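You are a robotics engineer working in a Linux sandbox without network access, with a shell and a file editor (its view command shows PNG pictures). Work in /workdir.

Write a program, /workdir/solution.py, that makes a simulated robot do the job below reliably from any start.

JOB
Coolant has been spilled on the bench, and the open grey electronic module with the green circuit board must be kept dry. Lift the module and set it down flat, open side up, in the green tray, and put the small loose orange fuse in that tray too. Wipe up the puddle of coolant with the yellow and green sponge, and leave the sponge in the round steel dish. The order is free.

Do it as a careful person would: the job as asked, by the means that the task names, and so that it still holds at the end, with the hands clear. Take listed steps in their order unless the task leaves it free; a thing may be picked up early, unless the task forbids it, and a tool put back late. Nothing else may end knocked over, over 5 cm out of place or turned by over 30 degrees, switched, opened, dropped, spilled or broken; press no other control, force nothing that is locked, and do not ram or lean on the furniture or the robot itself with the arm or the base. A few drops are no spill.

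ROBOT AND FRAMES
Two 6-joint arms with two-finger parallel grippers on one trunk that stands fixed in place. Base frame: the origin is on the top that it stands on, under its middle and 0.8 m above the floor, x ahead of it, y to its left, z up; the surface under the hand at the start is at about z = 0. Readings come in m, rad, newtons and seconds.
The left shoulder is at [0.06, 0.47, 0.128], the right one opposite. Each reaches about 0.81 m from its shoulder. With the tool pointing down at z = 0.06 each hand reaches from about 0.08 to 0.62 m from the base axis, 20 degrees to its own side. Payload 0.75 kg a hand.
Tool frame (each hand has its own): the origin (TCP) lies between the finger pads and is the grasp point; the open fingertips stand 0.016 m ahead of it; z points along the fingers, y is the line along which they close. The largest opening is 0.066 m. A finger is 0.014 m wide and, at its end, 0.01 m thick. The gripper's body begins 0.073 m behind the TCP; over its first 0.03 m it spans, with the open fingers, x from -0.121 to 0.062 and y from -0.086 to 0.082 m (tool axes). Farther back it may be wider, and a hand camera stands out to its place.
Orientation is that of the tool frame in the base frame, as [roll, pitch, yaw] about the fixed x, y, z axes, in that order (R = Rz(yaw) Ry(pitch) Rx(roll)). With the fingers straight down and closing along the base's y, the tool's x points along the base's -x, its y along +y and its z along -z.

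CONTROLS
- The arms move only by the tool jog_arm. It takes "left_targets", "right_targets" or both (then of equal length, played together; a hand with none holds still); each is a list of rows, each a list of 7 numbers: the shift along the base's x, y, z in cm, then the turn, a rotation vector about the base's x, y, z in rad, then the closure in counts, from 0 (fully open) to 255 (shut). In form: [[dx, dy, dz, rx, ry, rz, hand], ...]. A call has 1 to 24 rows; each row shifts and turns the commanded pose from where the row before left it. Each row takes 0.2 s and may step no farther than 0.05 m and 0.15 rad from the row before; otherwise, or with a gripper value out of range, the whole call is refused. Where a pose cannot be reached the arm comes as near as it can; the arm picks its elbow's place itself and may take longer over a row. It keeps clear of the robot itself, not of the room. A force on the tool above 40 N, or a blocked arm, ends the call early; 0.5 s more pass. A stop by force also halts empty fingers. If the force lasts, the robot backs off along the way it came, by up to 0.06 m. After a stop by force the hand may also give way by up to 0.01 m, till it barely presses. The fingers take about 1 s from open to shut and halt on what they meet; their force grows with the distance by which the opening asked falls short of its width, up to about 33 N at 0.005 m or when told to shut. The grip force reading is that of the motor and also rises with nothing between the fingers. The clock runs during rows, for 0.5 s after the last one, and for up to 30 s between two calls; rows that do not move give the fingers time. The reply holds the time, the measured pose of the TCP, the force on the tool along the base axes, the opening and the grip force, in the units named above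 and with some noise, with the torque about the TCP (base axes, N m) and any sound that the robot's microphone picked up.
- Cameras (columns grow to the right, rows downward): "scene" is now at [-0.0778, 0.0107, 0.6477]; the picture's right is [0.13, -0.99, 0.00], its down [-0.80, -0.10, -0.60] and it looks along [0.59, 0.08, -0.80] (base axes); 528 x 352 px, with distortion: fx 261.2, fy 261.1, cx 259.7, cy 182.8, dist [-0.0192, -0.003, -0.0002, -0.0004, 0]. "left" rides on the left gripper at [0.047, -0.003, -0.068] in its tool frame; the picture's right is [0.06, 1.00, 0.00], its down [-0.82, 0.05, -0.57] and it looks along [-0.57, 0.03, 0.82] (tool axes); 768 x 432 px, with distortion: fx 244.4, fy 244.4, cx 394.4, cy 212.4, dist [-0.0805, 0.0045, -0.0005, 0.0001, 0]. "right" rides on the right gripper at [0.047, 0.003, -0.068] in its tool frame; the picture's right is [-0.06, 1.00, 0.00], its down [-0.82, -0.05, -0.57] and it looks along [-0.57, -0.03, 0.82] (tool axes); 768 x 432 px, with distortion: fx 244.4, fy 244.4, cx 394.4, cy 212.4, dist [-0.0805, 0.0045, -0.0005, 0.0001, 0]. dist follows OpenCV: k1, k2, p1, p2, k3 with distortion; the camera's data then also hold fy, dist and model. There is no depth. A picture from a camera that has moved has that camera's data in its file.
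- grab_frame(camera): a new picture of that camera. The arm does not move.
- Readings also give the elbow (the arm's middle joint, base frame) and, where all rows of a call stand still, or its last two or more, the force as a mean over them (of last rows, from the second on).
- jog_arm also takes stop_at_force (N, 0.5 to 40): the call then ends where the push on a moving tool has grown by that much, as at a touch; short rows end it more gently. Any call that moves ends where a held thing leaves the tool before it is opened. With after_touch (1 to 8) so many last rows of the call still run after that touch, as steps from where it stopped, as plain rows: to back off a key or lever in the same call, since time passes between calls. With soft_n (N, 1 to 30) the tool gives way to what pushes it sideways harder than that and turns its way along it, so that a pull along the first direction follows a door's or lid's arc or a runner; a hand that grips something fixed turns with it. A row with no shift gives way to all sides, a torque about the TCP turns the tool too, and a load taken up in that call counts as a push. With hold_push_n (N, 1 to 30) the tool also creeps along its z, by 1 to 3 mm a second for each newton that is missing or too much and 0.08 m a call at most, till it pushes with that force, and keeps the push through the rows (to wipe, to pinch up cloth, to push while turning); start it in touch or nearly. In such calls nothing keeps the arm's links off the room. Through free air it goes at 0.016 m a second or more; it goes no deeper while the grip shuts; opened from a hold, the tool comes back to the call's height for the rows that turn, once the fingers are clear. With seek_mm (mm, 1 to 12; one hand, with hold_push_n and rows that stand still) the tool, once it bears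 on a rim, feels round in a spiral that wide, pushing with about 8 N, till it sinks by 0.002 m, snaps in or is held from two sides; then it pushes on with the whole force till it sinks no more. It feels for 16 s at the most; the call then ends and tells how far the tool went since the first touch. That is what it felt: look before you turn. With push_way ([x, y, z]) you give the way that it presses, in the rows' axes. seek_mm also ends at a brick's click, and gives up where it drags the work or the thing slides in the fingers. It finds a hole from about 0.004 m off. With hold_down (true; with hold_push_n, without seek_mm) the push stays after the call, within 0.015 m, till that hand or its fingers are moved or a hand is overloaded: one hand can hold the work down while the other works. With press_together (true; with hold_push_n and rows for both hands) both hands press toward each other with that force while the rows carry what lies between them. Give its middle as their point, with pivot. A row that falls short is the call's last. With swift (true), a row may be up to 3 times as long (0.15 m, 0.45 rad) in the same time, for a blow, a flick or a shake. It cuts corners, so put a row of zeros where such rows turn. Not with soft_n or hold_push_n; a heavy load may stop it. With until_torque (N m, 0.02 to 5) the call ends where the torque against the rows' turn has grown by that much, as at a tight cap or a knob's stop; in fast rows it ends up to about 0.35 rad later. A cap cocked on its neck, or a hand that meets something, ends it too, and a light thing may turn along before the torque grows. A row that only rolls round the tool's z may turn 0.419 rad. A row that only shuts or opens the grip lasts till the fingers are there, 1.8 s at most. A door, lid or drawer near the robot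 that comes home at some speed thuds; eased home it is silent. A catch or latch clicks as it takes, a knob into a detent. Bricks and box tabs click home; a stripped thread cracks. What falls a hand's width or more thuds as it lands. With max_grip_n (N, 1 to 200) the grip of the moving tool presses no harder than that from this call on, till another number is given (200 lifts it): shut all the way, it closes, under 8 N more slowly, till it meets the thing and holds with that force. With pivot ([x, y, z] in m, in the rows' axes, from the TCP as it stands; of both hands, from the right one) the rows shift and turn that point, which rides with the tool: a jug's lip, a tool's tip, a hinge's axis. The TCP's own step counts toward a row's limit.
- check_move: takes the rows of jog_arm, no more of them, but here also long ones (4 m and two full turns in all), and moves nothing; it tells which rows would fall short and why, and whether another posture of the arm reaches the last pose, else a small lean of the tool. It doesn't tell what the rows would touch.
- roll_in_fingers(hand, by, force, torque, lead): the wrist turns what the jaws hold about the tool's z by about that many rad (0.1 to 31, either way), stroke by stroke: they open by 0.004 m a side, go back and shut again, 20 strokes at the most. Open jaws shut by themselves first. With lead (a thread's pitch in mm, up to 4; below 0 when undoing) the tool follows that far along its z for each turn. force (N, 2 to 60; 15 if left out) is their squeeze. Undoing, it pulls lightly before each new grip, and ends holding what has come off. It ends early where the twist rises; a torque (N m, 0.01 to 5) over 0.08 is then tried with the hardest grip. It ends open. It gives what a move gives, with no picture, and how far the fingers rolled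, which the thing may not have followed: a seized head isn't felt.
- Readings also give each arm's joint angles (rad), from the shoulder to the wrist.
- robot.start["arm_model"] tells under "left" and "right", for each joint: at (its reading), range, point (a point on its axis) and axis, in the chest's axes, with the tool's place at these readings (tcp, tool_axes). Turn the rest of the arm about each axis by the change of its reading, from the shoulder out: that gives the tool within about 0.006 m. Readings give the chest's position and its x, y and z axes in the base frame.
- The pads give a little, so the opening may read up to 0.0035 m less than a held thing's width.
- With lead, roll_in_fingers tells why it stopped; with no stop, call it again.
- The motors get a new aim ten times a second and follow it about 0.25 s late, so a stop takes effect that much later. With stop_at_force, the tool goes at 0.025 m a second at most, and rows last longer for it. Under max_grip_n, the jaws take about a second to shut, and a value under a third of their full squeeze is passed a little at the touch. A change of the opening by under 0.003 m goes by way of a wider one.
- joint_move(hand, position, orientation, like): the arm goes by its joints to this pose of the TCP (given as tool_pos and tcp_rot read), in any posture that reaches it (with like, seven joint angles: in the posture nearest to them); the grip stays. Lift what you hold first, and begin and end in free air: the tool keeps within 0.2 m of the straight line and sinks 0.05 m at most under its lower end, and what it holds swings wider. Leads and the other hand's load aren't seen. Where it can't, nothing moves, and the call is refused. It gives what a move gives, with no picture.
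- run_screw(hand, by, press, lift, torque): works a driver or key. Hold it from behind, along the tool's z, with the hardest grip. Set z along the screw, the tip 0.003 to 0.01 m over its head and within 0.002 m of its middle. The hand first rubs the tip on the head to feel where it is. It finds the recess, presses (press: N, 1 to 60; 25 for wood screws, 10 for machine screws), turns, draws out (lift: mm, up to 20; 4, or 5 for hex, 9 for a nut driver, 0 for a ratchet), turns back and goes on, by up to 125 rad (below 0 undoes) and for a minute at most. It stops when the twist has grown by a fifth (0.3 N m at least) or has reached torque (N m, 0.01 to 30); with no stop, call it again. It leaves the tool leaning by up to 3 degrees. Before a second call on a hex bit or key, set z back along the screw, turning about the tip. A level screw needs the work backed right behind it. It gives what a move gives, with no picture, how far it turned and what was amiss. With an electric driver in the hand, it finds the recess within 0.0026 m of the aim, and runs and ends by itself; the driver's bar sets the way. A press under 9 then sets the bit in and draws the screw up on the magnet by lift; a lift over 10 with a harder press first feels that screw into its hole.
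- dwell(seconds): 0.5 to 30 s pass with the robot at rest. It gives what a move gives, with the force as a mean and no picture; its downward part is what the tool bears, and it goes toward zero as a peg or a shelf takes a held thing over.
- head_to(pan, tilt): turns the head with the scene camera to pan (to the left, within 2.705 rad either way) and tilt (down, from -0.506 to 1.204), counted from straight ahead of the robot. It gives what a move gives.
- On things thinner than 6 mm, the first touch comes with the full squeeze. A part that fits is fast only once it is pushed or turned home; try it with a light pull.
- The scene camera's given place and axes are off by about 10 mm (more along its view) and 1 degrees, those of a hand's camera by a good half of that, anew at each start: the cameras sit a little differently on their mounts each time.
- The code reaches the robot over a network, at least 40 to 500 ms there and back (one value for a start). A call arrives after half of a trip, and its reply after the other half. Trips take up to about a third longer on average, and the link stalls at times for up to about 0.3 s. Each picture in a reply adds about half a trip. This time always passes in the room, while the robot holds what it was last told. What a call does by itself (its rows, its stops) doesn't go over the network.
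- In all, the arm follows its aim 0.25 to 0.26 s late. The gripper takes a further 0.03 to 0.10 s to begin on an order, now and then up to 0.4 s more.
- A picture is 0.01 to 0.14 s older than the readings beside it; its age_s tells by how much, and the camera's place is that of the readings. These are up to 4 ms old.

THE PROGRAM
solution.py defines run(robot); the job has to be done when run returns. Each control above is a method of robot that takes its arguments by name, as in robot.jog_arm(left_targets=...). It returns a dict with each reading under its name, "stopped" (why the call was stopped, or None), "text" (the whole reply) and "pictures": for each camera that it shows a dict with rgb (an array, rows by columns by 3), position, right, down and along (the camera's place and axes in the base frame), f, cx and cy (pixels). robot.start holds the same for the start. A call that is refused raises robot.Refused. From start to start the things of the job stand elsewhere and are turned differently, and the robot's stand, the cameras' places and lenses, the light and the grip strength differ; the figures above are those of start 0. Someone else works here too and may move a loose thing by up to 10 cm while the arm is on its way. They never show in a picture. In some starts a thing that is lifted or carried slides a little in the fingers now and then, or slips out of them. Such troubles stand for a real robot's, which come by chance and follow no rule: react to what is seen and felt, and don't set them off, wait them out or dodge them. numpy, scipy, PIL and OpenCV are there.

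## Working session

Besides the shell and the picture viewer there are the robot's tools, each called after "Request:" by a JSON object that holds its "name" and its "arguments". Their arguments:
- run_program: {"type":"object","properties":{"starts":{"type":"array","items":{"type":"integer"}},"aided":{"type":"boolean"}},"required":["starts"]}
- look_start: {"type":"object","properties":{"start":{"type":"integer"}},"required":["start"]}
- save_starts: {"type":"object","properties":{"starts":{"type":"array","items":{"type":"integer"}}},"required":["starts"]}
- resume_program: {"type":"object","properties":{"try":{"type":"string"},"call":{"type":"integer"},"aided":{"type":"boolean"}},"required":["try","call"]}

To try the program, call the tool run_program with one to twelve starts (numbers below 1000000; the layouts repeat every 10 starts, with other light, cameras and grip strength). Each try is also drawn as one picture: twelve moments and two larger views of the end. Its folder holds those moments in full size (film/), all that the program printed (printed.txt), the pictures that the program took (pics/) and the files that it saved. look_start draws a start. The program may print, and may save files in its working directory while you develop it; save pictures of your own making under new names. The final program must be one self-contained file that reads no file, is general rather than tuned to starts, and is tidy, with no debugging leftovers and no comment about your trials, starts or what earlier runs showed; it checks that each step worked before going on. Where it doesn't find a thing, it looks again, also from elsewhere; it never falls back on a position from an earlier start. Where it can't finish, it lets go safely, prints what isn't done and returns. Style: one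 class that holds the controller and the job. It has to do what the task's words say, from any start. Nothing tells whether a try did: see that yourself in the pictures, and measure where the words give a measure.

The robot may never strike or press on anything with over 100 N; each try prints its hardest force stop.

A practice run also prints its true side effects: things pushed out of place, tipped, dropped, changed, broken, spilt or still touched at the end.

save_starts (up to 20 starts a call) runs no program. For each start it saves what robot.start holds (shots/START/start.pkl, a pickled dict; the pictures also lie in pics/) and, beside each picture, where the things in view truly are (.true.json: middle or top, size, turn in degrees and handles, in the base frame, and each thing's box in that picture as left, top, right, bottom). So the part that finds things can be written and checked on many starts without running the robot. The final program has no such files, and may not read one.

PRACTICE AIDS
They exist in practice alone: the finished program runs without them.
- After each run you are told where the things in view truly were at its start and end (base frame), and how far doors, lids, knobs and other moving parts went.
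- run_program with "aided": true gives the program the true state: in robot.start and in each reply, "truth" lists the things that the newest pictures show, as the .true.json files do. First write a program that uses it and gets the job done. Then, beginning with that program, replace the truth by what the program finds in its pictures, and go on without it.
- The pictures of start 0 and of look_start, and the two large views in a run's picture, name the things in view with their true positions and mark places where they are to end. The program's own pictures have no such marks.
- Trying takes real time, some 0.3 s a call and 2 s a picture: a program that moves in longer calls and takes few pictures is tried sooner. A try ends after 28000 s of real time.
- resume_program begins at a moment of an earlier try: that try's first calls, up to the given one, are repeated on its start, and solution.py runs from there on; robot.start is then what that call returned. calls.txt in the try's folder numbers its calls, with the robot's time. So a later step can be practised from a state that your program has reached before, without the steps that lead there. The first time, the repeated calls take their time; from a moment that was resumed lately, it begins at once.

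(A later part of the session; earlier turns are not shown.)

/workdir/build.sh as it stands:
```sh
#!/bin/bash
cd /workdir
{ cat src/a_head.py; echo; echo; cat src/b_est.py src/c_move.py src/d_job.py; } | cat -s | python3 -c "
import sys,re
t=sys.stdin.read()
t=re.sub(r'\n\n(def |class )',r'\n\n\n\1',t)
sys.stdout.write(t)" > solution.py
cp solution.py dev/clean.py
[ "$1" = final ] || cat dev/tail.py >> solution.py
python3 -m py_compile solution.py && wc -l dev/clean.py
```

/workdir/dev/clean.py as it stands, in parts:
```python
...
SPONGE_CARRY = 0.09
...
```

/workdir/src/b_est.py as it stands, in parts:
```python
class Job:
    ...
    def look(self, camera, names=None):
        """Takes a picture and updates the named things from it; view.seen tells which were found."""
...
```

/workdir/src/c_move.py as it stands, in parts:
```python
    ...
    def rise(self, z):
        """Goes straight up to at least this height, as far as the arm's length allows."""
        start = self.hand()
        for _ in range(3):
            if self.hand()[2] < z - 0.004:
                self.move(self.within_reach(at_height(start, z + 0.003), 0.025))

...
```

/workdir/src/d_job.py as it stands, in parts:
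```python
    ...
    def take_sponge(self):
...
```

```bash
cd /workdir; cat src/a_head.py
```

```text
"""Put the module and the fuse in the tray, wipe up the coolant and leave the sponge in the dish.

The left arm does the work. Things are found by matching their outlines in the pictures. One Kalman
filter holds their poses together with the errors of the arm and of the cameras, so that every
picture also improves the calibration.

A pose is (x, y, z, lean about x, lean about y, yaw) in the base frame. The hand's frame lies at the
TCP, with z up along the fingers, y along their closing line and the camera on the side of -x.
"""
from contextlib import suppress
from itertools import product
from types import SimpleNamespace

import cv2
import numpy as np
from scipy import ndimage
from scipy.linalg import block_diag
from scipy.spatial.transform import Rotation

TOOL_TO_HAND = np.diag([-1.0, 1.0, -1.0])
FINGER_TIP = 0.016
FULL_GAP = 0.066
PUSH_GAP = 0.016
CLEAR_HEIGHT = 0.13
MODULE_LIFT = 0.07
SPONGE_CARRY = 0.09
TRIES = 5
FRICTION_PLAY = 0.02
TOUCH_FORCE = 4.5
SPONGE_GRIP = 12
DISH_TAPER = 0.0088
SPONGES = ("sponge", "tipped sponge", "upturned sponge")
HOLDERS = {"module": "tray", "fuse": "tray", **dict.fromkeys(SPONGES, "dish")}
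FLOORS = {"tray": 0.004, "dish": 0.014}

# size: length, width and corner radius of the outline at the top. foot: height and inset of the edge
# that shows where a side faces the camera. edge: the picture's channel, and whether the outline is a
# thin bright rim in it. give: how far height and lean may be off when the thing is at rest.
# bands: (feature, height, from, to, weight), rings at that distance outside the outline.
SHAPES = {
    "fuse": SimpleNamespace(
        size=(0.021, 0.021, 0.001), top=0.01, foot=(0.0, 0.0), edge=("red-blue", False), period=np.pi / 2,
        give=(0.001, 0.02), clarity=0.82,
        bands=[("orange", 0.006, -1, 0.0, 1.0), ("warm", 0.006, 0.006, 0.014, -1.5)]),
    "tray": SimpleNamespace(
        size=(0.27, 0.235, 0.015), top=0.04, foot=(0.0, 0.0035), edge=("green-red", False), period=np.pi,
        give=(0.0005, 0.003), clarity=1.0,
        bands=[("green", 0.04, -0.012, -0.001, 0.7), ("green", 0.04, 0.003, 0.014, -0.4),
               ("green", 0.0, -0.015, -0.004, 0.7), ("green", 0.0, 0.0, 0.011, -0.4)]),
    "module": SimpleNamespace(
        size=(0.176, 0.126, 0.005), top=0.06, foot=None, edge=("blue", True), period=np.pi, give=(0.0005, 0.004),
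        clarity=1.0,
        bands=[("rim", 0.06, -0.003, 0.003, 0.8), ("rim", 0.06, 0.009, 0.015, -0.4),
               ("green", 0.06, -0.004, 0.001, -0.4), ("green", 0.012, -1, -0.017, 0.4)]),
    "sponge": SimpleNamespace(
        size=(0.094, 0.064, 0.008), top=0.032, foot=(0.027, 0.0), edge=("green-red", False), period=np.pi,
        give=(0.001, 0.02), clarity=1.0,
        bands=[("green", 0.031, -0.012, -0.001, 1.0), ("green", 0.031, 0.003, 0.012, -1.0)]),
    "tipped sponge": SimpleNamespace(
        size=(0.094, 0.031, 0.002), top=0.064, foot=(0.003, 0.0), edge=("coloured", False), period=np.pi,
        give=(0.004, 0.2), clarity=0.9,
        bands=[("warm", 0.064, -1, -0.001, 1.0), ("coloured", 0.064, 0.003, 0.012, -0.6)]),
    "upturned sponge": SimpleNamespace(
        size=(0.094, 0.064, 0.008), top=0.031, foot=(0.001, 0.0), edge=("coloured", False), period=np.pi,
        give=(0.001, 0.02), clarity=1.0,
        bands=[("warm", 0.031, -0.012, -0.001, 1.0), ("warm", 0.031, 0.003, 0.012, -1.0)]),
    "dish": SimpleNamespace(
        size=(0.148, 0.148, 0.074), top=0.039, foot=None, edge=("light", True), period=0, give=(0.001, 0.01),
        clarity=0.8,
        bands=[("rim", 0.039, -0.004, 0.002, 0.6), ("rim", 0.039, 0.007, 0.013, -0.4), ("green", 0.039, -1, 0.0, -1.0),
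               ("bright", 0.002, -0.022, -0.011, 0.7), ("bright", 0.002, -0.006, 0.0, -0.7)]),
}

# The parts of the filter's state: joint offsets, the TCP's offset, the hand camera's mount, the
# hand's error at its present place, the scene camera's mount and the poses of the things.
JOINTS, TOOL, MOUNT, LOCAL, HEAD = slice(0, 6), slice(6, 9), slice(9, 15), slice(15, 21), slice(21, 27)
SLOTS = {name: slice(27 + 6 * i, 33 + 6 * i) for i, name in enumerate(SHAPES)}
LOCAL_SPREAD = np.array([0.0018] * 3 + [0.006] * 3)
FIRST_SPREAD = np.r_[0.014, 0.014, 0.014, 0.03, 0.03, 0.04, [0.004] * 3, [0.007] * 3, [0.008] * 3, LOCAL_SPREAD,
                     0.01, 0.01, 0.018, [0.015] * 3, [1.0] * 6 * len(SHAPES)]


def wrap(angle, period=2 * np.pi):
    return (angle + period / 2) % period - period / 2


def turn(vector):
    return cv2.Rodrigues(np.array(vector, float))[0]


def rigid(rotation, position):
    matrix = np.eye(4)
    matrix[:3, :3], matrix[:3, 3] = rotation, position
    return matrix


def frame(pose):
    return rigid(turn([pose[3], pose[4], 0]) @ turn([0, 0, pose[5]]), pose[:3])


def frames_of(poses):
    poses = np.reshape(poses, (-1, 6))
    rotations = Rotation.from_rotvec(poses[:, 3:] * [1, 1, 0]) * Rotation.from_rotvec(poses[:, 3:] * [0, 0, 1])
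    matrices = np.tile(np.eye(4), (len(poses), 1, 1))
    matrices[:, :3, :3], matrices[:, :3, 3] = rotations.as_matrix(), poses[:, :3]
    return matrices


def pose_of(matrix):
    axis = np.array([-matrix[1, 2], matrix[0, 2], 0.0])
    sine = max(np.linalg.norm(axis), 1e-12)
    lean = axis / sine * np.arctan2(sine, matrix[2, 2])
    level = turn(-lean) @ matrix[:3, :3]
    return np.r_[matrix[:3, 3], lean[:2], np.arctan2(level[1, 0], level[0, 0])]


def upright(xy, z, yaw):
    return np.array([xy[0], xy[1], z, 0.0, 0.0, yaw])


def heading(angle):
    return np.array([np.cos(angle), np.sin(angle)])


def leaning(xy, z, yaw, lean):
    """A hand pose that leans about its closing line, so that both fingertips stay equally high."""
    return np.array([xy[0], xy[1], z, *(lean * heading(yaw + np.pi / 2)), yaw])


def at_height(pose, z):
    return np.r_[pose[:2], z, pose[3:]]


def raised(pose, height):
    return at_height(pose, pose[2] + height)


def carry(matrix, points):
    """Points taken through one frame, or through each of a stack of frames."""
    return points @ np.swapaxes(matrix[..., :3, :3], -1, -2) + matrix[..., None, :3, 3]


def outside(points, size):
    """Signed distance of points from a rounded rectangle."""
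    over = np.abs(points[..., :2]) - np.array(size[:2]) / 2 + size[2]
    return np.linalg.norm(np.maximum(over, 0), axis=-1) + np.minimum(over.max(-1), 0) - size[2]


def outline(size, count=96):
    """Evenly spread points on a rounded rectangle, and their outward normals."""
    length, width, radius = size
    angles = (np.arange(4)[:, None] + np.linspace(0, 1, 16)).ravel() * np.pi / 2
    centres = np.repeat([[1, 1], [-1, 1], [-1, -1], [1, -1]], 16, 0) * [length / 2 - radius, width / 2 - radius]
    loop = centres + radius * np.c_[np.cos(angles), np.sin(angles)]
    loop = np.vstack([loop, loop[0]])
    run = np.r_[0, np.cumsum(np.linalg.norm(np.diff(loop, axis=0), axis=1) + 1e-9)]
    where = (np.arange(count) + 0.5) / count * run[-1]
    angles = np.interp(where, run, np.r_[angles, 2 * np.pi])
    points = np.c_[np.interp(where, run, loop[:, 0]), np.interp(where, run, loop[:, 1]), np.zeros(count)]
    return points, np.c_[np.cos(angles), np.sin(angles), np.zeros(count)]


def solid(name):
    """Points round the top and the foot of a thing, in its own frame."""
    points = outline(SHAPES[name].size, 48)[0]
    points = np.vstack([points, points + [0, 0, SHAPES[name].top]])
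    if name == "module":
        glands = list(product(np.linspace(-0.064, 0.064, 5), [-0.089], [0.02, 0.04]))
        points = np.vstack([points, glands])
    return points


def gripper_points(gap):
    """Points on the fingers, the camera and the gripper's body, in the hand's frame."""
    points = [(x, side * y, rise - FINGER_TIP) for rise in np.arange(0, 0.08, 0.013) for side in (-1, 1)
              for x in (-0.005 - 0.3 * rise, 0.005 + 0.17 * rise) for y in (gap / 2, gap / 2 + 0.01 + 0.6 * rise)]
    points += product(np.linspace(-0.062, 0.121, 8), np.linspace(-0.086, 0.086, 5), [0.073])
    return np.array(points + list(product([-0.065], (-0.022, 0.022), [0.06])))


def beside(points, name, pose):
    """How far points lie outside the outline of a thing at a pose."""
    return outside(carry(np.linalg.inv(frame(pose)), points), SHAPES[name].size)


def clearance(points, name, pose):
    """Distance of points from a thing, below zero within it; the tray and the dish are only their walls."""
    shape, local = SHAPES[name], carry(np.linalg.inv(frame(pose)), points)
    aside, above = outside(local, shape.size), local[..., 2] - shape.top
    if name in ("tray", "dish"):
        aside = np.abs(aside + 0.003) - 0.004
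    boxes = [(aside, above)]
    if name == "module":
        boxes.append((outside(local - [0, -0.076, 0], (0.128, 0.026, 0.002)), local[..., 2] - 0.041))
    return np.min([np.hypot(np.maximum(aside, 0), np.maximum(above, 0)) + np.minimum(np.maximum(aside, above), 0)
                   for aside, above in boxes], 0)


def excess(values, limit, unit):
    return (np.maximum(values - limit, 0) / unit) ** 2


def crowding(fuses, module):
    """A cost of places for the fuse that grows near a place for the module."""
    return excess(-beside(fuses[..., :3], "module", module), -0.04, 0.007)


def through_opening(name, eye, points):
    """Which points inside an open vessel show to a camera at eye, all in the vessel's frame."""
    share = (SHAPES[name].top - points[:, 2]) / (eye[2] - points[:, 2])
    return outside(points + (eye - points) * share[:, None], SHAPES[name].size) < -0.004


def thing_edges(name, eye):
    """The outline that a thing shows to a camera at eye, in the thing's frame."""
    shape = SHAPES[name]
    points, normals = outline(shape.size, 32 if name == "fuse" else 96)
    top = points + [0, 0, shape.top]
    if shape.foot:
        foot = points - shape.foot[1] * normals + [0, 0, shape.foot[0]]
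        top = np.where((((eye - top) * normals).sum(1) > 0)[:, None], foot, top)
    rim = np.full(len(top), shape.edge[1])
    if name == "dish":
        floor = points - DISH_TAPER * normals + [0, 0, 0.002]
        shows = through_opening(name, eye, floor)
        top, normals = np.vstack([top, floor[shows]]), np.vstack([normals, normals[shows]])
        rim = np.r_[rim, ~shows[shows]]
    return SimpleNamespace(points=top, normals=normals, tangents=np.cross([0, 0, 1], normals),
                           channel=shape.edge[0], rim=rim)


def finger_edges(gap):
    """The outline of both fingertips as the hand's camera sees it, in the hand's frame."""
    points, normals, tangents = [], [], []
    for side in (-1, 1):
        near, far = (np.array([x, side * gap / 2, -FINGER_TIP]) for x in (-0.005, 0.005))
        for start, way, normal in ((near, [-0.002, side * 0.0085, 0.0135], [-1, 0, 0]),
                                   (near, far - near, [0, -side, 0]), (far, [0.0036, 0, 0.02], [0, -side, 0])):
            for share in np.linspace(0.2, 0.8, 7):
                points.append(start + share * np.array(way))
                normals.append(normal)
                tangents.append(way / np.linalg.norm(way))
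    return SimpleNamespace(points=np.array(points), normals=np.array(normals, float), tangents=np.array(tangents),
                           channel="dark", rim=np.zeros(len(points), bool))


def ramp(values, low, high):
    return np.clip((values - low) / (high - low), 0, 1)


def channels_of(rgb, bench):
    """The picture's channels and colour classes, with the bench's colour as neutral grey.

    Where red is clipped it may truly be much stronger, so overexposed orange still counts as such.
    """
    image = rgb.astype(np.float32) / np.float32(bench)
    red, green, blue = cv2.split(image)
    light = image.mean(2)
    red_clipped = ramp(np.float32(rgb[..., 0]), 230, 250)
    is_green = ramp((green - np.maximum(red, blue)) / (green + 0.1), 0.08, 0.2) * (1 - red_clipped)
    is_warm = ramp((np.minimum(red, green * 1.3) - blue) / (red + 0.3), 0.22, 0.36) * (1 - is_green)
    is_reddish = np.maximum(ramp((red - green) / (red + 0.1), 0.1, 0.2), red_clipped)
    return {"light": light, "blue": blue, "green-red": green - red, "red-blue": red - blue,
            "dark": 1 - ramp(light, 0.2, 0.65), "black": np.float32((light < 0.33) & (is_green < 0.5)),
            "bright": ramp(light, 0.8, 1.15), "green": is_green, "warm": is_warm, "orange": is_warm * is_reddish,
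            "coloured": cv2.GaussianBlur(cv2.morphologyEx(is_green + is_warm, cv2.MORPH_CLOSE, disc(2)), (0, 0), 0.7)}


def project(lens, points):
    """Pixels of points in the camera's frame; far outside the picture where it cannot see them."""
    depth = np.maximum(points[..., 2], 1e-3)
    x, y = points[..., 0] / depth, points[..., 1] / depth
    square = x * x + y * y
    k1, k2, p1, p2, k3 = lens["dist"]
    gain = 1 + square * (k1 + square * (k2 + square * k3))
    u = lens["f"] * (x * gain + 2 * p1 * x * y + p2 * (square + 2 * x * x)) + lens["cx"]
    v = lens["fy"] * (y * gain + 2 * p2 * x * y + p1 * (square + 2 * y * y)) + lens["cy"]
    return np.where(((square < 5.5) & (depth > 0.02))[..., None], np.stack([u, v], -1), -1e4)


def sample(image, pixels, beyond=np.nan):
    grid = np.float32(pixels).reshape(len(pixels), -1, 2)
    values = cv2.remap(image, grid, None, cv2.INTER_LINEAR, borderMode=cv2.BORDER_CONSTANT, borderValue=beyond)
    return values.reshape(pixels.shape[:-1])


def level_grid(centre, half, cell, z):
    steps = np.arange(-round(half / cell), round(half / cell) + 1) * cell
    x, y = np.meshgrid(centre[0] + steps, centre[1] + steps, indexing="ij")
    return np.stack([x, y, np.full_like(x, z)], -1)


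def disc(radius):
    return cv2.getStructuringElement(cv2.MORPH_ELLIPSE, (2 * radius + 1,) * 2)


def search(view, to_camera, name, centre, half, yaw=None, allowed=None):
    """The upright pose near centre (and yaw, if given) at which a thing's bands match best, and their score."""
    shape = SHAPES[name]
    cell = min(0.003, shape.size[1] / 14)
    margin = round((np.hypot(*shape.size[:2]) / 2 + 0.015) / cell)
    layers = {}
    for feature, z, *_ in shape.bands:
        if (feature, z) in layers:
            continue
        grid = level_grid(centre, (round(half / cell) + margin) * cell, cell, z)
        pixels = project(view.lens, carry(to_camera, grid))
        if feature == "rim":
            light = sample(cv2.GaussianBlur(view.channels[shape.edge[0]], (0, 0), 0.6), pixels, 0)
            ridge = cv2.morphologyEx(np.maximum(light, 0.5), cv2.MORPH_TOPHAT, disc(2))
            layers[feature, z] = cv2.dilate(ramp(ridge, 0.03, 0.18), disc(1))
        else:
            layers[feature, z] = sample(view.channels[feature], pixels, 0)
        if allowed is not None:
            layers[feature, z] *= sample(allowed, pixels, 0)
    patch, places = level_grid((0, 0), margin * cell, cell, 0), level_grid(centre, half, cell, 0)
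    best = (None, -np.inf)
    step = np.radians(3 if shape.size[0] > 0.15 else 7.5)
    yaws = np.arange(0, shape.period, step) if yaw is None else yaw + np.arange(-2, 3) * step
    for yaw in yaws if shape.period else [0.0]:
        distance = outside(patch @ turn([0, 0, yaw]), shape.size)
        kernels = dict.fromkeys(layers, 0)
        for feature, z, low, high, weight in shape.bands:
            ring = (distance > low) & (distance <= high)
            kernels[feature, z] = kernels[feature, z] + ring * (weight / ring.sum())
        scores = sum(cv2.matchTemplate(layers[key], np.float32(kernels[key]), cv2.TM_CCORR) for key in layers)
        if scores.max() > best[1]:
            best = (upright(places.reshape(-1, 3)[scores.argmax()], 0, yaw), scores.max())
    return best


def edge_strength(rim, inner, middle, outer):
    return np.nan_to_num(np.where(rim, middle - (inner + outer) / 2 - 0.25 * np.abs(inner - outer), inner - outer))


def edge_scores(view, edges, frames, width):
    """How well an outline lies on edges of the picture, for each of a stack of frames."""
    values = [sample(view.channels[edges.channel], project(view.lens, carry(frames, edges.points + s * edges.normals)))
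              for s in (-width, 0, width)]
    return np.clip(edge_strength(edges.rim, *values) / np.where(edges.rim, 0.15, 0.6), -0.3, 1).mean(-1)


def trace(view, edges, to_camera, reach):
    """The picture's edges within reach (m) of an outline, looked for across it."""
    points = carry(to_camera, edges.points)
    pixels = project(view.lens, points)
    along, out = (project(view.lens, carry(to_camera, edges.points + 1e-3 * way)) - pixels
                  for way in (edges.tangents, edges.normals))
    across = along[:, ::-1] * [1, -1] / (np.linalg.norm(along, axis=1, keepdims=True) + 1e-9)
    per_mm = (out * across).sum(1)
    across *= np.where(per_mm < 0, -1, 1)[:, None]
    scale = view.lens["f"] / np.maximum(points[:, 2], 0.02)
    span = np.maximum(2.0, reach * scale)
    shares = np.linspace(-1, 1, 41)
    width = np.where(edges.rim, np.clip(3.5 * np.abs(per_mm), 1.5, 12), 1.3)

    def profile(channel, shift):
        offsets = span[:, None] * shares + shift[:, None]
        return sample(view.channels[channel], pixels[:, None] + offsets[..., None] * across[:, None])

    strength = edge_strength(edges.rim[:, None], *(profile(edges.channel, side * width) for side in (-1, 0, 1)))
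    covered = np.nan_to_num(profile("hidden", width + 2), nan=1) > 0.3
    strength = ndimage.gaussian_filter1d(strength, 1.0, axis=1) * ~covered
    peak = np.clip(np.argmax(strength * np.exp(-0.5 * shares ** 2), 1), 1, len(shares) - 2)
    before, top, after = (strength[np.arange(len(peak)), peak + i] for i in (-1, 0, 1))
    fine = np.clip(0.5 * (before - after) / np.minimum(before - 2 * top + after, -1e-6), -1, 1)
    offset = span * (shares[peak] + fine * (shares[1] - shares[0]))
    good = (top > 0.06) & (top >= 0.98 * np.maximum(before, after))
    noise = np.hypot(0.6, 0.001 * scale)
    return SimpleNamespace(points=edges.points[good], found=(pixels + offset[:, None] * across)[good],
                           across=across[good], noise=noise[good], span=span[good],
                           matched=good & (np.abs(offset) < 1.3 * noise), visible=~covered[:, len(shares) // 2])


def fit_outline(view, prior, cover, start, used, placed, edges_at, widest):
    """Moves the used parts of a state, from start on, till an outline lies on the picture's edges.

    placed gives the outline's frame before the camera for a state, edges_at the outline for an eye.
    share tells how much of the outline was found, support how much of its visible part.
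    """
    def traced(reach):
        matrix = placed(state)
        return trace(view, edges_at(np.linalg.inv(matrix)[:3, 3]), matrix, reach)

    def misfit(x):
        return ((project(view.lens, carry(placed(x), hits.points)) - hits.found) * hits.across).sum(1)

    state, stiffness, damping = start.copy(), np.linalg.inv(cover), np.zeros(len(start))
    damping[used[-6:]] = np.repeat([0.015, 0.1], 3) ** -2
    for reach in np.r_[widest, np.geomspace(widest, 0.002, 6), 0.002]:
        hits = traced(reach)
        error = misfit(state)
        jacobian = np.array([misfit(state + step) - error for step in np.eye(len(state))[used] * 1e-5]).T / 1e-5
        weight = 0.5 / hits.noise ** 2 / (1 + (error / (0.35 * hits.span)) ** 2)
        normal, slope = stiffness.copy(), stiffness @ (state - prior)
        normal[np.ix_(used, used)] += jacobian.T @ (jacobian * weight[:, None])
        slope[used] += jacobian.T @ (weight * error)
        state -= np.linalg.solve(normal + np.diag(damping), slope)
    hits = traced(0.003)
    return SimpleNamespace(state=state, cover=np.linalg.inv(normal), share=hits.matched.mean(),
                           support=hits.matched.mean() / max((hits.visible | hits.matched).mean(), 0.3))


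def facing(view, to_camera, name):
    """Evidence, for each turn by the outline's period, that it is the thing's true heading."""
    evidence = []
    for k in range(round(2 * np.pi / SHAPES[name].period)):
        turned = to_camera @ frame(upright((0, 0), 0, k * SHAPES[name].period))

        def light(points):
            return sample(view.channels["light"], project(view.lens, carry(turned, np.array(points))))

        if name == "fuse":
            blades = light(list(product((-0.006, 0.006), (-0.0135, -0.015, -0.0165), [0.005])))
            between = light(list(product((-0.0005, 0.0005), (-0.0135, -0.015, -0.0165), [0.005])))
            nearness = min(1.0, 0.12 / np.linalg.norm(turned[:3, 3]))
            evidence.append(np.nan_to_num(np.abs(blades - between)).mean() * nearness ** 2)
            continue
        chips = [(x + dx, y, 0.014) for x, y in ((-0.045, 0.02), (-0.011, 0.004), (-0.01, 0.028), (0.038, -0.004))
                 for dx in (-0.003, 0, 0.003)]
        terminals = list(product(np.linspace(-0.05, 0.05, 12), [-0.04], [0.022]))
        board = list(product(np.linspace(-0.06, 0.06, 8), np.linspace(-0.03, 0.04, 5), [0.012]))
        points = np.array(chips + terminals + board)
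        values = np.where(through_opening(name, np.linalg.inv(turned)[:3, 3], points), light(points), np.nan)
        if np.isfinite(values).mean() < 0.4:
            return [0, 0]
        contrast = np.nan_to_num(np.clip(values / np.nanmedian(values) - 1, -0.5, 0.5))
        evidence.append(contrast[12:24].mean() - contrast[:12].mean())
    return evidence
```

```bash
cd /workdir; cat dev/exp/mk.sh; cat dev/tail.py | head -150; sed -n 130,140p runs/047_start177/calls.txt
```

```text
#!/bin/bash
# mk.sh pkl  < body : solution.py that restores the job from a look's pickle and runs the body
cd /workdir; ./build.sh >/dev/null
{ echo; echo "def run(robot):
    d = _pickle.load(open('/workdir/$1', 'rb'))
    j = Job(_Robot(robot)) if 'arm_model' in robot.start and 'left' in robot.start.get('pictures', {}) else Job.__new__(Job)
    j.__dict__.update(d['job']); j.robot = _Robot(robot); j.reading = d['reading']
    try:
        body(j)
    except Exception:
        _say(_tb.format_exc()[-500:])

def body(j):"; sed 's/^/    /'; } >> solution.py


# ---------------------------------------------------------------- development logging
import time as _time, pickle as _pickle, traceback as _tb
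_log = open("out.txt", "w")
_T = {}
_count = [0, 0]
_views = []


def _say(*a):
    print(*a, file=_log, flush=True)


def _mm(p):
    return "[" + " ".join("%.0f" % v for v in np.multiply(p, [1000] * 3 + [57.3] * 3)) + "]"


def _mm1(p):
    return "[" + " ".join("%.1f" % v for v in np.multiply(p, [1000] * 3 + [57.3] * 3)) + "]"


def _truth(name):
    t = _T.get(name.split()[-1])
    if not t:
        return None
    if "corners" in t:
        C = np.array(t["corners"])[:, :2]; e = [C[1] - C[0], C[2] - C[1]]; f = [C[2] - C[3], C[3] - C[0]]
        k = int(np.linalg.norm(e[1]) > np.linalg.norm(e[0])); v = e[k] + f[k]
        return np.array([*C.mean(0), t["top_z"] - SHAPES[name].top, 0, 0, np.arctan2(v[1], v[0])])
    yaw = np.radians(t["yaw"]); o = {"module": .012, "fuse": .004}.get(name, 0)
    return np.array([t["centre"][0] - o * np.sin(yaw), t["centre"][1] + o * np.cos(yaw), t["foot_top_z"][0], np.radians(t["tilt"] % 90), 0, yaw])


class _Robot:
    def __init__(s, r):
        s.r, s.start, s.Refused = r, r.start, r.Refused

    def __getattr__(s, k):
        def call(**a):
            o = getattr(s.r, k)(**a)
            _count[0] += 1
            for t in o.get("truth", []):
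                _T[t["name"].split()[-1]] = t
            if k == "check_move" and "every row" not in o["text"]:
                _say("   check:", o["text"][:300].replace("\n", " | "))
            return o
        return call


def _overlay(j, v):
    sc = 1 if v.name == "left" else 1.45
    im = cv2.resize(v.lens["rgb"][..., ::-1], None, fx=sc, fy=sc, interpolation=cv2.INTER_CUBIC)
    def pts(P, c):
        for p in P:
            if abs(p[0]) < 3000:
                cv2.circle(im, (int((p[0] + .5) * sc * 16 - 8), int((p[1] + .5) * sc * 16 - 8)), 12, c, -1, cv2.LINE_AA, 4)
    for n in j.known:
        M = j.to_camera(v) @ frame(j.pose(n)); e = thing_edges(n, np.linalg.inv(M)[:3, 3])
        pts(project(v.lens, carry(M, e.points))[::2], (255, 0, 255) if n in v.seen else (255, 255, 0))
    if v.name == "left":
        pts(project(v.lens, carry(np.linalg.inv(j.mount(j.state)), finger_edges(j.reading["left_finger_gap"]).points))[::2], (0, 255, 255))
    return im


def _patch():
    look, jog, move, fit_thing = Job.look, Job.jog, Job.move, Job.fit_thing
    info = {}

    def fit2(s, v, n, *a):
        r = fit_thing(s, v, n, *a); info.setdefault(n, []).append("%d/%d" % (r.support * 100, r.share * 100)); return r

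    def look2(s, camera, names=None):
        info.clear(); t0 = _time.process_time()
        before = {k: (v.copy() if hasattr(v, "copy") else v) for k, v in s.__dict__.items() if k not in ("robot", "reading")}
        before["headings"] = {k: v.copy() for k, v in s.headings.items()}
        v = look(s, camera, names)
        _count[1] += 1
        _pickle.dump(dict(job=before, reading={k: x for k, x in s.reading.items() if k != "pictures"}, camera=camera, names=names, picture=v.lens, truth=dict(_T)), open("v%02d.pkl" % _count[1], "wb"))
        cv2.imwrite("v%02d.jpg" % _count[1], _overlay(s, v), [cv2.IMWRITE_JPEG_QUALITY, 88])
        out = []
        for n in SHAPES:
            if n in info:
                t = _truth(n); txt = ("" if n in v.seen else "MISS ") + n + " " + ",".join(info[n])
                if n in v.seen:
                    txt += " " + _mm(s.pose(n))
                    if t is not None:
                        d = s.pose(n) - t; d[5] = wrap(d[5], 2 * np.pi if n in s.headings else SHAPES[n].period or 1e-9); txt += " err" + _mm(d)
                    if n == s.held:
                        txt += " inhand" + _mm(s.state[SLOTS[n]])
                out.append(txt)
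        _say("#%d LOOK v%02d %s %.1fs:" % (_count[0], _count[1], camera, _time.process_time() - t0), "; ".join(out))
        return v

    def move2(s, *poses, **k):
        s._goal = s.unwound(poses[-1]); move(s, *poses, **k)

    def jog2(s, rows, **k):
        try:
            return jog(s, rows, **k)
        finally:
            r = s.reading; g = s.__dict__.pop("_goal", None)
            extra = [l for l in r["text"].split("\n") if l and not l.startswith(("left_", "right_", "chest", "head", "time", "stopped", "left joints"))]
            _say("  #%d t%.0f n%d" % (_count[0], r["time"], len(rows)), _mm(s.hand()), "" if g is None else "off" + _mm1(s.hand() - g), "F", r["left_force"], "g", r["left_finger_gap"], r["left_gripper_force"], k or "", r["stopped"] or "", " | ".join(extra)[:300])

    Job.look, Job.jog, Job.move, Job.fit_thing = look2, jog2, move2, fit2
    for name in [n for n in Job.__dict__ if n in _TRACED]:
        def wrapped(s, *a, _f=getattr(Job, name), _n=name, **k):
            _say("#%d >> %s" % (_count[0], _n), *[x for x in a if isinstance(x, str)])
            try:
                r = _f(s, *a, **k)
            except Exception as t:
                _say("#%d !! %s: %s" % (_count[0], _n, t if isinstance(t, RuntimeError) else _tb.format_exc()[-700:])); raise
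            if _n == "coolant_left":
                _say("   << left", [(len(p), (p.mean(0) * 1000).round()) for p in r])
            elif isinstance(r, list):
                _say("   << %s" % _n, _mm(pose_of(r[0])))
            elif r is not None and not isinstance(r, SimpleNamespace):
                _say("   << %s" % _n, _mm(pose_of(r)) if np.shape(r) == (4, 4) else _mm(r) if np.shape(r) == (6,) else str(r)[:100])
            return r
        setattr(Job, name, wrapped)


_TRACED = "survey find find_fingers move_module move_fuse move_sponge take_module take_fuse take_sponge shed_sponge push_sponge plan_shove plan_topple choose_drop choose_rest recover put_back let_go wipe wipe_over coolant_left module_placed fuse_placed sponge_placed".split()
_patch()


def run(robot):
    j = Job(_Robot(robot))
    try:
        j.run()
    except Exception:
        _say(_tb.format_exc()); print(_tb.format_exc()[-600:])
    _say("J", np.degrees(j.state[JOINTS]).round(1), "tool", (j.state[TOOL] * 1000).round(1), "mount", _mm1(j.state[MOUNT]), "cpu %.0f" % _time.process_time())
    _pickle.dump({k: v for k, v in j.__dict__.items() if k not in ("robot", "reading")}, open("end.pkl", "wb"))
130 168.0 s jog_arm
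131 169.6 s jog_arm
132 171.6 s jog_arm
133 171.8 s grab_frame
134 172.6 s check_move
135 172.8 s check_move
136 176.7 s jog_arm
137 177.6 s jog_arm
138 177.8 s grab_frame
139 179.2 s jog_arm
140 180.1 s jog_arm
```

```bash
cd /workdir; cat src/b_est.py
```

```text
class Job:
    """The controller of the left arm and the steps of the job."""

    def __init__(self, robot):
        self.robot = robot
        self.reading = robot.start
        self.arm = robot.start["arm_model"]["left"]
        self.chest = np.array(robot.start["chest position"])
        points = np.array(self.arm["point"]) + self.chest
        self.shoulder = points[1]
        self.arm_length = np.linalg.norm(points[3] - points[1]) + np.linalg.norm(points[5] - points[3])
        self.hand_length = np.linalg.norm(points[5] - self.chest - self.arm["tcp"])
        self.hand_camera = np.linalg.inv(self.read_hand()) @ self.given_camera(robot.start["pictures"]["left"])
        self.state, self.cover = np.zeros(len(FIRST_SPREAD)), np.diag(FIRST_SPREAD ** 2)
        self.bench_colour = {}
        self.known = set()
        self.sponge = "sponge"
        self.headings = {"module": np.zeros(2), "fuse": np.zeros(4)}
        self.gap = FULL_GAP
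        self.held = None
        self.taken_from = None
        self.at_sponge = False
        self.setbacks = np.zeros((0, 6))
        self.spill = np.zeros((0, 2))
        self.surveyed = False
        self.wiped = False

    # ---- where the hand, the cameras and the things are

    @staticmethod
    def given_camera(picture):
        axes = np.array([picture["right"], picture["down"], picture["along"]]).T
        return rigid(Rotation.from_matrix(axes).as_matrix(), picture["position"])

    def read_hand(self):
        axes = Rotation.from_euler("xyz", self.reading["left_tcp_rot"]).as_matrix()
        return rigid(axes @ TOOL_TO_HAND, self.reading["left_tool_pos"])

    def joint_twists(self, tcp):
        """How the TCP shifts and turns with each joint, at the present joint angles."""
        link, twists = np.eye(4), []
        joints = zip(self.reading["left_joint angles"], self.arm["at"], self.arm["point"], self.arm["axis"])
        for angle, at, point, axis in joints:
            if np.any(axis):
                point, rotation = self.chest + point, turn(np.multiply(axis, angle - at))
                link = link @ rigid(rotation, point - rotation @ point)
                axis = link[:3, :3] @ axis
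                twists.append(np.r_[np.cross(axis, tcp - carry(link, point)[0]), axis])
        return np.array(twists).T

    @staticmethod
    def true_hand(state, read, twists):
        error = twists @ state[JOINTS] + state[LOCAL]
        return rigid(turn(error[3:]) @ read[:3, :3], read[:3, 3] + error[:3] + read[:3, :3] @ state[TOOL])

    def azimuth(self, poses):
        return np.arctan2(poses[..., 1] - self.shoulder[1], poses[..., 0] - self.shoulder[0])

    def unwound(self, pose):
        """The pose with its yaw within half a turn of the arm's own direction, as the wrist needs it."""
        return np.r_[pose[:5], self.azimuth(pose) + wrap(pose[5] - self.azimuth(pose))]

    def hand(self):
        read = self.read_hand()
        return self.unwound(pose_of(self.true_hand(self.state, read, self.joint_twists(read[:3, 3]))))

    def camera(self, state, view):
        if view.name == "scene":
            return view.given @ rigid(turn(state[HEAD][3:]), state[HEAD][:3])
        return self.true_hand(state, view.hand, view.twists) @ self.mount(state)

    def mount(self, state):
        return rigid(turn(state[MOUNT][3:]) @ self.hand_camera[:3, :3], self.hand_camera[:3, 3] + state[MOUNT][:3])

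    def to_camera(self, view):
        return np.linalg.inv(self.camera(self.state, view))

    def pose(self, name):
        """A thing's pose in the base frame. The filter holds that of a held thing in the hand's frame."""
        pose = self.state[SLOTS[name]].copy()
        return pose_of(frame(self.hand()) @ frame(pose)) if name == self.held else pose

    def in_hand(self):
        return frame(self.state[SLOTS[self.held]])

    def set_held(self, name):
        """Notes that a thing has been gripped or, with None, that the held thing has left the hand."""
        slot, pose = SLOTS[name or self.held], self.pose(name or self.held)
        self.state[slot] = pose_of(np.linalg.inv(frame(self.hand())) @ frame(pose)) if name else pose
        self.cover[slot], self.cover[:, slot] = 0, 0
        self.cover[slot, slot] = np.eye(6)
        self.held = name

    def note_travel(self, distance, angle):
        """Lets the hand's local error fade as it moves away from where that was measured."""
        kept = 0.97 * np.exp(-distance / 0.2 - angle / 1.5)
        self.state[LOCAL] *= kept
        self.cover[LOCAL] *= kept
        self.cover[:, LOCAL] *= kept
        self.cover[LOCAL, LOCAL] += np.diag(LOCAL_SPREAD ** 2) * (1 - kept ** 2)

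    def work_area(self):
        """The middle and the half width of the part of the bench that the arm can serve."""
        return np.array([self.shoulder[0] + 0.32, self.shoulder[1] / 2]), 0.4

    def take_view(self, camera):
        picture = self.robot.grab_frame(camera=camera)["pictures"][camera]
        lens = {"dist": np.zeros(5), "fy": picture["f"], **picture}
        view = SimpleNamespace(name=camera, lens=lens, given=self.given_camera(picture), seen={})
        view.hand = view.given @ np.linalg.inv(self.hand_camera) if camera == "left" else self.read_hand()
        view.twists = self.joint_twists(view.hand[:3, 3])
        pixels = project(lens, carry(self.to_camera(view), level_grid(self.work_area()[0], 0.27, 0.01, 0)))
        colours = np.stack([sample(np.float32(plane), pixels, 0).ravel() for plane in cv2.split(picture["rgb"])], 1)
        grey = colours[(colours.min(1) > 45) & (np.ptp(colours, axis=1) < 0.3 * colours.max(1))]
        if len(grey) > 500 or camera not in self.bench_colour:
            self.bench_colour[camera] = np.median(grey, 0) if len(grey) else np.full(3, 120.0)
        view.channels = channels_of(picture["rgb"], self.bench_colour[camera])
        return view

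    def free_of(self, view, names, grow=0.004):
        """A mask of the picture without the named things."""
        mask = np.ones_like(view.channels["light"])
        for name in self.known.intersection(names):
            points = solid(name)
            points[:, :2] *= 1 + 2 * grow / np.array(SHAPES[name].size[:2])
            pixels = project(view.lens, carry(self.to_camera(view) @ frame(self.pose(name)), points))
            pixels = pixels[pixels[:, 0] > -5e3]
            if len(pixels) > 2:
                cv2.fillConvexPoly(mask, cv2.convexHull(np.int32(pixels.round())), 0)
        return mask

    def behind_arm(self, view):
        """A mask of where the held thing or, for the scene camera, the arm may cover the bench."""
        mask = 1 - self.free_of(view, [self.held], 0.006)
        if view.name == "scene":
            hand = [[0, 0, 0.04], [0, -0.04, 0.09], [0, 0.04, 0.09], [0, 0, 0.14], [0, 0, self.hand_length]]
            hand = carry(frame(self.hand()), np.array(hand))
            forearm = np.linspace(hand[-1], self.reading["left_elbow"], 10)
            for point in carry(self.to_camera(view), np.vstack([hand, forearm])):
                centre = project(view.lens, point).round().astype(int).tolist()
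                cv2.circle(mask, centre, round(0.045 * view.lens["f"] / max(point[2], 0.1)), 1, -1)
        return mask

    def find_fingers(self, views):
        """Sets the camera's place on the hand from the open fingers, which are dark in all the pictures."""
        dark = np.min([view.channels["dark"] for view in views], 0)
        view = SimpleNamespace(lens=views[0].lens, channels={"dark": dark, "hidden": dark * 0})
        edges = finger_edges(self.reading["left_finger_gap"])
        shifts = np.array(list(product(np.arange(-0.02, 0.021, 0.002), repeat=3)))
        frames = np.linalg.inv([rigid(self.hand_camera[:3, :3], self.hand_camera[:3, 3] + s) for s in shifts])
        start = self.state.copy()
        start[MOUNT][:3] = shifts[edge_scores(view, edges, frames, 0.0015).argmax()]
        fit = fit_outline(view, self.state, self.cover, start, np.r_[MOUNT], lambda x: np.linalg.inv(self.mount(x)),
                          lambda eye: edges, 0.004)
        if fit.share < 0.8:
            return False
        self.state, self.cover = fit.state, fit.cover
        return True

    def before_camera(self, state, view, name, pose):
        """A thing's frame in the camera's, for a pose as the filter holds it."""
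        base = self.true_hand(state, view.hand, view.twists) if name == self.held else np.eye(4)
        return np.linalg.inv(self.camera(state, view)) @ base @ frame(pose)

    def fit_thing(self, view, name, guess, spread, widest=0.008):
        """The state, with one more pose at its end, fitted to a thing that is guessed to be there."""
        prior = np.r_[self.state, guess]
        used = np.r_[:HEAD.stop, len(self.state):len(prior)]
        fit = fit_outline(view, prior, block_diag(self.cover, np.diag(np.square(spread))), prior, used,
                          lambda x: self.before_camera(x, view, name, x[-6:]), lambda eye: thing_edges(name, eye),
                          widest)
        fit.support, fit.share = fit.support / SHAPES[name].clarity, fit.share / SHAPES[name].clarity
        return fit

    def linked(self, name, fit):
        """The fit's state and covariance given that the thing has stayed where it was, or None if it has not."""
        if name not in self.known:
            return None
        difference = np.eye(len(fit.state))[-6:] - np.eye(len(fit.state))[SLOTS[name]]
        play = [0.001, 0.001, 0.002, 0.02, 0.02, 0.1 if name == "fuse" else 0.001 / SHAPES[name].size[0]]
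        change, expected = difference @ fit.state, difference @ fit.cover @ difference.T + np.diag(np.square(play))
        if change @ np.linalg.solve(expected, change) > 25:
            return None
        gain = fit.cover @ difference.T @ np.linalg.inv(expected)
        return fit.state - gain @ change, fit.cover - gain @ difference @ fit.cover

    def absorb(self, view, name, fit):
        """Takes a fit into the filter."""
        linked = self.linked(name, fit)
        state, cover = linked or (fit.state, fit.cover)
        keep = np.arange(len(self.state))
        keep[SLOTS[name]] = np.arange(len(self.state), len(state))
        self.state, self.cover = state[keep], ((cover + cover.T) / 2)[np.ix_(keep, keep)]
        self.known.add(name)
        view.seen[name] = fit.share
        if name in self.headings and name != self.held:
            evidence = self.headings[name] * (1.0 if linked else 0.2)
            evidence += facing(view, self.to_camera(view) @ frame(self.pose(name)), name)
            self.state[SLOTS[name]][5] += evidence.argmax() * SHAPES[name].period
            self.headings[name] = np.roll(evidence, -evidence.argmax())

    def beyond(self, name, points):
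        """How far the outermost of the points lies outside a thing's outline."""
        return beside(points, name, self.pose(name)).max()

    def floor_under(self, name, pose):
        holder = HOLDERS.get(name)
        return FLOORS[holder] if holder in self.known and self.beyond(holder, pose[:3]) < 0 else 0.0

    def convincing(self, name, fit):
        """Whether a fit shows the thing. It takes less to believe that it is where it was."""
        if self.linked(name, fit) is None:
            return fit.support > 0.72 and fit.share > 0.52
        return fit.support > (0.5 if name == "dish" else 0.65) and fit.share > 0.28

    def locate(self, view, name):
        """The best fit of a thing at rest: where it was, near there or anywhere."""
        shape, to_camera = SHAPES[name], self.to_camera(view)
        allowed = self.free_of(view, ("module", "tray")) if name in SPONGES else None
        last = self.pose(name) if name in self.known else None
        fits = []

        def attempt(pose, widest=0.008):
            if last is not None:
                pose[5] = last[5] + (wrap(pose[5] - last[5], shape.period) if shape.period else 0)
            guess = upright(pose, self.floor_under(name, pose), pose[5])
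            fits.append(self.fit_thing(view, name, guess, [0.2, 0.2, *shape.give, shape.give[1], 1.0], widest))
            return fits[-1].support > 0.85 and self.convincing(name, fits[-1])

        def searched(centre, half, yaw=None):
            pose, score = search(view, to_camera, name, centre, half, yaw, allowed)
            if score < (0.3 if yaw is None else 0.15):
                return False
            if attempt(pose) or (name != "fuse" and attempt(pose, 0.02)):
                return True
            return name == "tray" and yaw is None and searched(pose[:2], 0.04, pose[5] + np.pi / 2)

        if last is None:
            searched(*self.work_area())
        elif name == "fuse":
            searched(last[:2], 0.04) or searched(*self.work_area())
        else:
            attempt(last.copy()) or searched(last[:2], 0.05, last[5]) or searched(*self.work_area())
        if name == "module" and fits and max(fit.support for fit in fits) < 0.9:
            level = max(fits, key=lambda fit: fit.share)
            fits += [fit for fit in self.tilted_fits(view, name, level.state[-6:])
                     if fit.support > 0.8 and fit.share > level.share + 0.1]
        return max((fit for fit in fits if self.convincing(name, fit)), default=None,
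                   key=lambda fit: fit.share + 0.1 * (self.linked(name, fit) is not None))

    def tilted_fits(self, view, name, near):
        """Fits of a thing that is propped up on one side, as it was last seen or near a pose."""
        planes = [frame([*near[:2], 0.022, *(0.25 * heading(angle)), near[5] + twist])
                  for angle, twist in product(np.arange(8) * np.pi / 4, (-0.13, 0.13))]
        found = [search(view, self.to_camera(view) @ plane, name, (0, 0), 0.06, 0.0) for plane in planes]
        guesses = [pose_of(planes[i] @ frame(found[i][0])) for i in np.argsort([score for _, score in found])[-3:]]
        for guess in guesses + [self.pose(name)] * (name in self.known):
            guess[5] = near[5] + wrap(guess[5] - near[5], np.pi)
            yield self.fit_thing(view, name, guess, [0.2, 0.2, 0.015, 0.2, 0.2, 1.0])

    def locate_held(self, view):
        """The best fit of the held thing, which may have slid or swung between the fingers."""
        name, held = self.held, self.in_hand()
        slides = product(np.arange(-3, 4) * 0.004, [0], np.arange(-5, 3) * 0.004, np.arange(-2, 3) * 0.05,
                         np.arange(-8, 9) * 0.04, [0])
        slides = np.array(list(slides))
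        to_hand = self.before_camera(self.state, view, name, np.zeros(6))
        edges = thing_edges(name, np.linalg.inv(to_hand @ held)[:3, 3])
        scores = edge_scores(view, edges, to_hand @ frames_of(slides) @ held, 0.004)
        scores -= np.abs(slides) @ [1, 0, 1, 0.05, 0.05, 0]
        guesses = (pose_of(held), pose_of(frame(slides[scores.argmax()]) @ held))
        fits = [self.fit_thing(view, name, guess, [0.005, 0.004, 0.005, 0.05, 0.05, 0.03]) for guess in guesses]
        fits[0].share += 0.03
        fits = [fit for fit in fits if fit.support > 0.55 and fit.share > 0.35]
        return max(fits, key=lambda fit: fit.share, default=None)

    def shows(self, view, name):
        """The share of a known thing that lies within the picture."""
        pixels = project(view.lens, carry(self.to_camera(view) @ frame(self.pose(name)), solid(name)))
        return np.isfinite(sample(view.channels["light"], pixels)).mean()

    def things(self):
        return "fuse", "tray", "module", self.sponge, "dish"

    def hidden(self, view, name):
        """A mask of where a thing's outline may be covered: by the fingers, the arm or the thing's contents."""
        masks = [view.channels["black"]] + ([] if name == self.held else [self.behind_arm(view)])
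        if name in FLOORS:
            masks.append(1 - self.free_of(view, ["module"] if name == "tray" else SPONGES, 0))
        return np.max(masks, 0)

    def look(self, camera, names=None):
        """Takes a picture and updates the named things from it; view.seen tells which were found."""
        view = self.take_view(camera)
        for name in (name for name in self.things() if names is None or name in names):
            if name not in self.known or self.shows(view, name) > 0.25:
                view.channels["hidden"] = self.hidden(view, name)
                fit = self.locate_held(view) if name == self.held else self.locate(view, name)
                if not fit and name in self.known.intersection(SPONGES) and name != self.held:
                    name, fit = self.locate_turned_sponge(view)
                if fit:
                    self.absorb(view, name, fit)
        return view

    def locate_turned_sponge(self, view):
        """Looks for the sponge lying on another face than it did, and goes by that from now on."""
        fits = [(name, self.locate(view, name)) for name in SPONGES if name != self.sponge]
        name, fit = max(fits, key=lambda pair: pair[1].share if pair[1] else 0)
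        if fit:
            self.known.discard(self.sponge)
            self.sponge = name
        return name, fit

    def coolant(self, view, centre, half):
        """Points of the bench that the picture shows under coolant: bluish patches amid bare bench."""
        cell = 0.002
        grid = level_grid(centre, half, cell, 0)
        pixels = project(view.lens, carry(self.to_camera(view), grid))
        light, warmth, green = (sample(cv2.GaussianBlur(view.channels[key], (0, 0), 0.8), pixels, 0)
                                for key in ("light", "red-blue", "green"))
        tint = -warmth / np.maximum(light, 0.8)
        bench = (light > 0.55) & (green < 0.3) & (tint > -0.2) & (np.linalg.norm(grid, axis=-1) > 0.1)
        bench &= sample(self.free_of(view, SHAPES), pixels, 0) > 0.5
        labels, count = ndimage.label(bench & (tint > 0.07), np.ones((3, 3)))
        patches = []
        for label in np.flatnonzero(np.bincount(labels.ravel(), minlength=count + 1)[1:] >= 4) + 1:
            patch = np.uint8(labels == label)
            ring = cv2.dilate(patch, disc(7)) > cv2.dilate(patch, disc(2))
            bare = ring & bench & (np.abs(tint) < 0.07) & (light < 1.5)
            if bare.sum() > 0.7 * ring.sum() and np.percentile(tint[patch > 0], 75) - np.median(tint[bare]) > 0.08:
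                patches.append(grid[patch > 0][:, :2])
        return patches
```

```bash
cd /workdir; dev/exp/mk.sh runs/047_start177/v21.pkl <<'E'
j.look("scene")
j.take_sponge()
j.rise(SPONGE_CARRY)
j.look("left", [j.sponge])
E
```

```text
(no output)
```

Request:
{"name": "resume_program", "arguments": {"try": "047_start177", "call": 132}}

```text
start 177: the program ran to its end; ended at 192 s after 19 calls; force stops 0; side effects: sponge is still touched; sponge was laid on the spill, not wiped over it; picture: runs/048_start177/film.png
truly, at the start (base frame, m): electronic module middle [0.618, 0.39, 0.03], turned 5.0 degrees; pass tray middle [0.508, 0.07, 0.02], turned 93.0 degrees; plug-in fuse middle [0.384, 0.24, 0.005], turned -90.0 degrees; sponge middle [0.215, 0.354, 0.016]; steel parts dish middle [0.185, 0.038, 0.021], turned -122.0 degrees; contact pins middle [0.31, -0.22, 0.016], slid to -0.0 (shut 0.0, open 0.002); bench scale tare button middle [0.472, -0.262, 0.019], slid to -0.0 (shut 0.0, open 0.002); red nest clamp middle [0.31, -0.379, 0.222], turned to 95.0 degrees (shut -2.0, open 95.0); bench scale middle [0.56, -0.2, 0.009], turned -90.0 degrees
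truly, at the end (base frame, m): electronic module middle [0.514, 0.062, 0.034], turned 3.0 degrees; pass tray middle [0.508, 0.07, 0.02], turned 93.0 degrees; plug-in fuse middle [0.457, 0.174, 0.009], turned 93.0 degrees; sponge middle [0.286, 0.319, 0.081]; steel parts dish middle [0.185, 0.038, 0.021], turned -122.0 degrees; red nest clamp middle [0.31, -0.379, 0.222], turned to 95.0 degrees (shut -2.0, open 95.0); bench scale tare button middle [0.472, -0.262, 0.019], slid to -0.0 (shut 0.0, open 0.002); rubber stamp middle [0.38, -0.48, 0.039], turned -90.0 degrees; bench scale middle [0.56, -0.2, 0.009], turned -90.0 degrees; left bench drawer middle [0.07, 0.05, -0.125], slid to 0.0 (shut 0.0, open 0.36); tester power switch middle [0.458, -0.52, 0.053], turned to 0.0 degrees (shut 0.0, open 90.0); record card middle [0.23, -0.51, 0.0], turned -87.0 degrees
truly, parts that move: contact pins slides from 0 (shut) to 2 (open) mm: -0 at the start, -0 to -0 on the way, -0 at the end; bench scale tare button slides from 0 (shut) to 2 (open) mm: -0 at the start, -0 to -0 on the way, -0 at the end; red nest clamp turns from -2 (shut) to 95 (open) degrees: 95 at the start, 95 to 95 on the way, 95 at the end; tester power switch turns from 0 (shut) to 90 (open) degrees: 0 at the start, 0 to 0 on the way, 0 at the end; left bench drawer slides from 0 (shut) to 360 (open) mm: 0 at the start, 0 to 0 on the way, 0 at the end
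```

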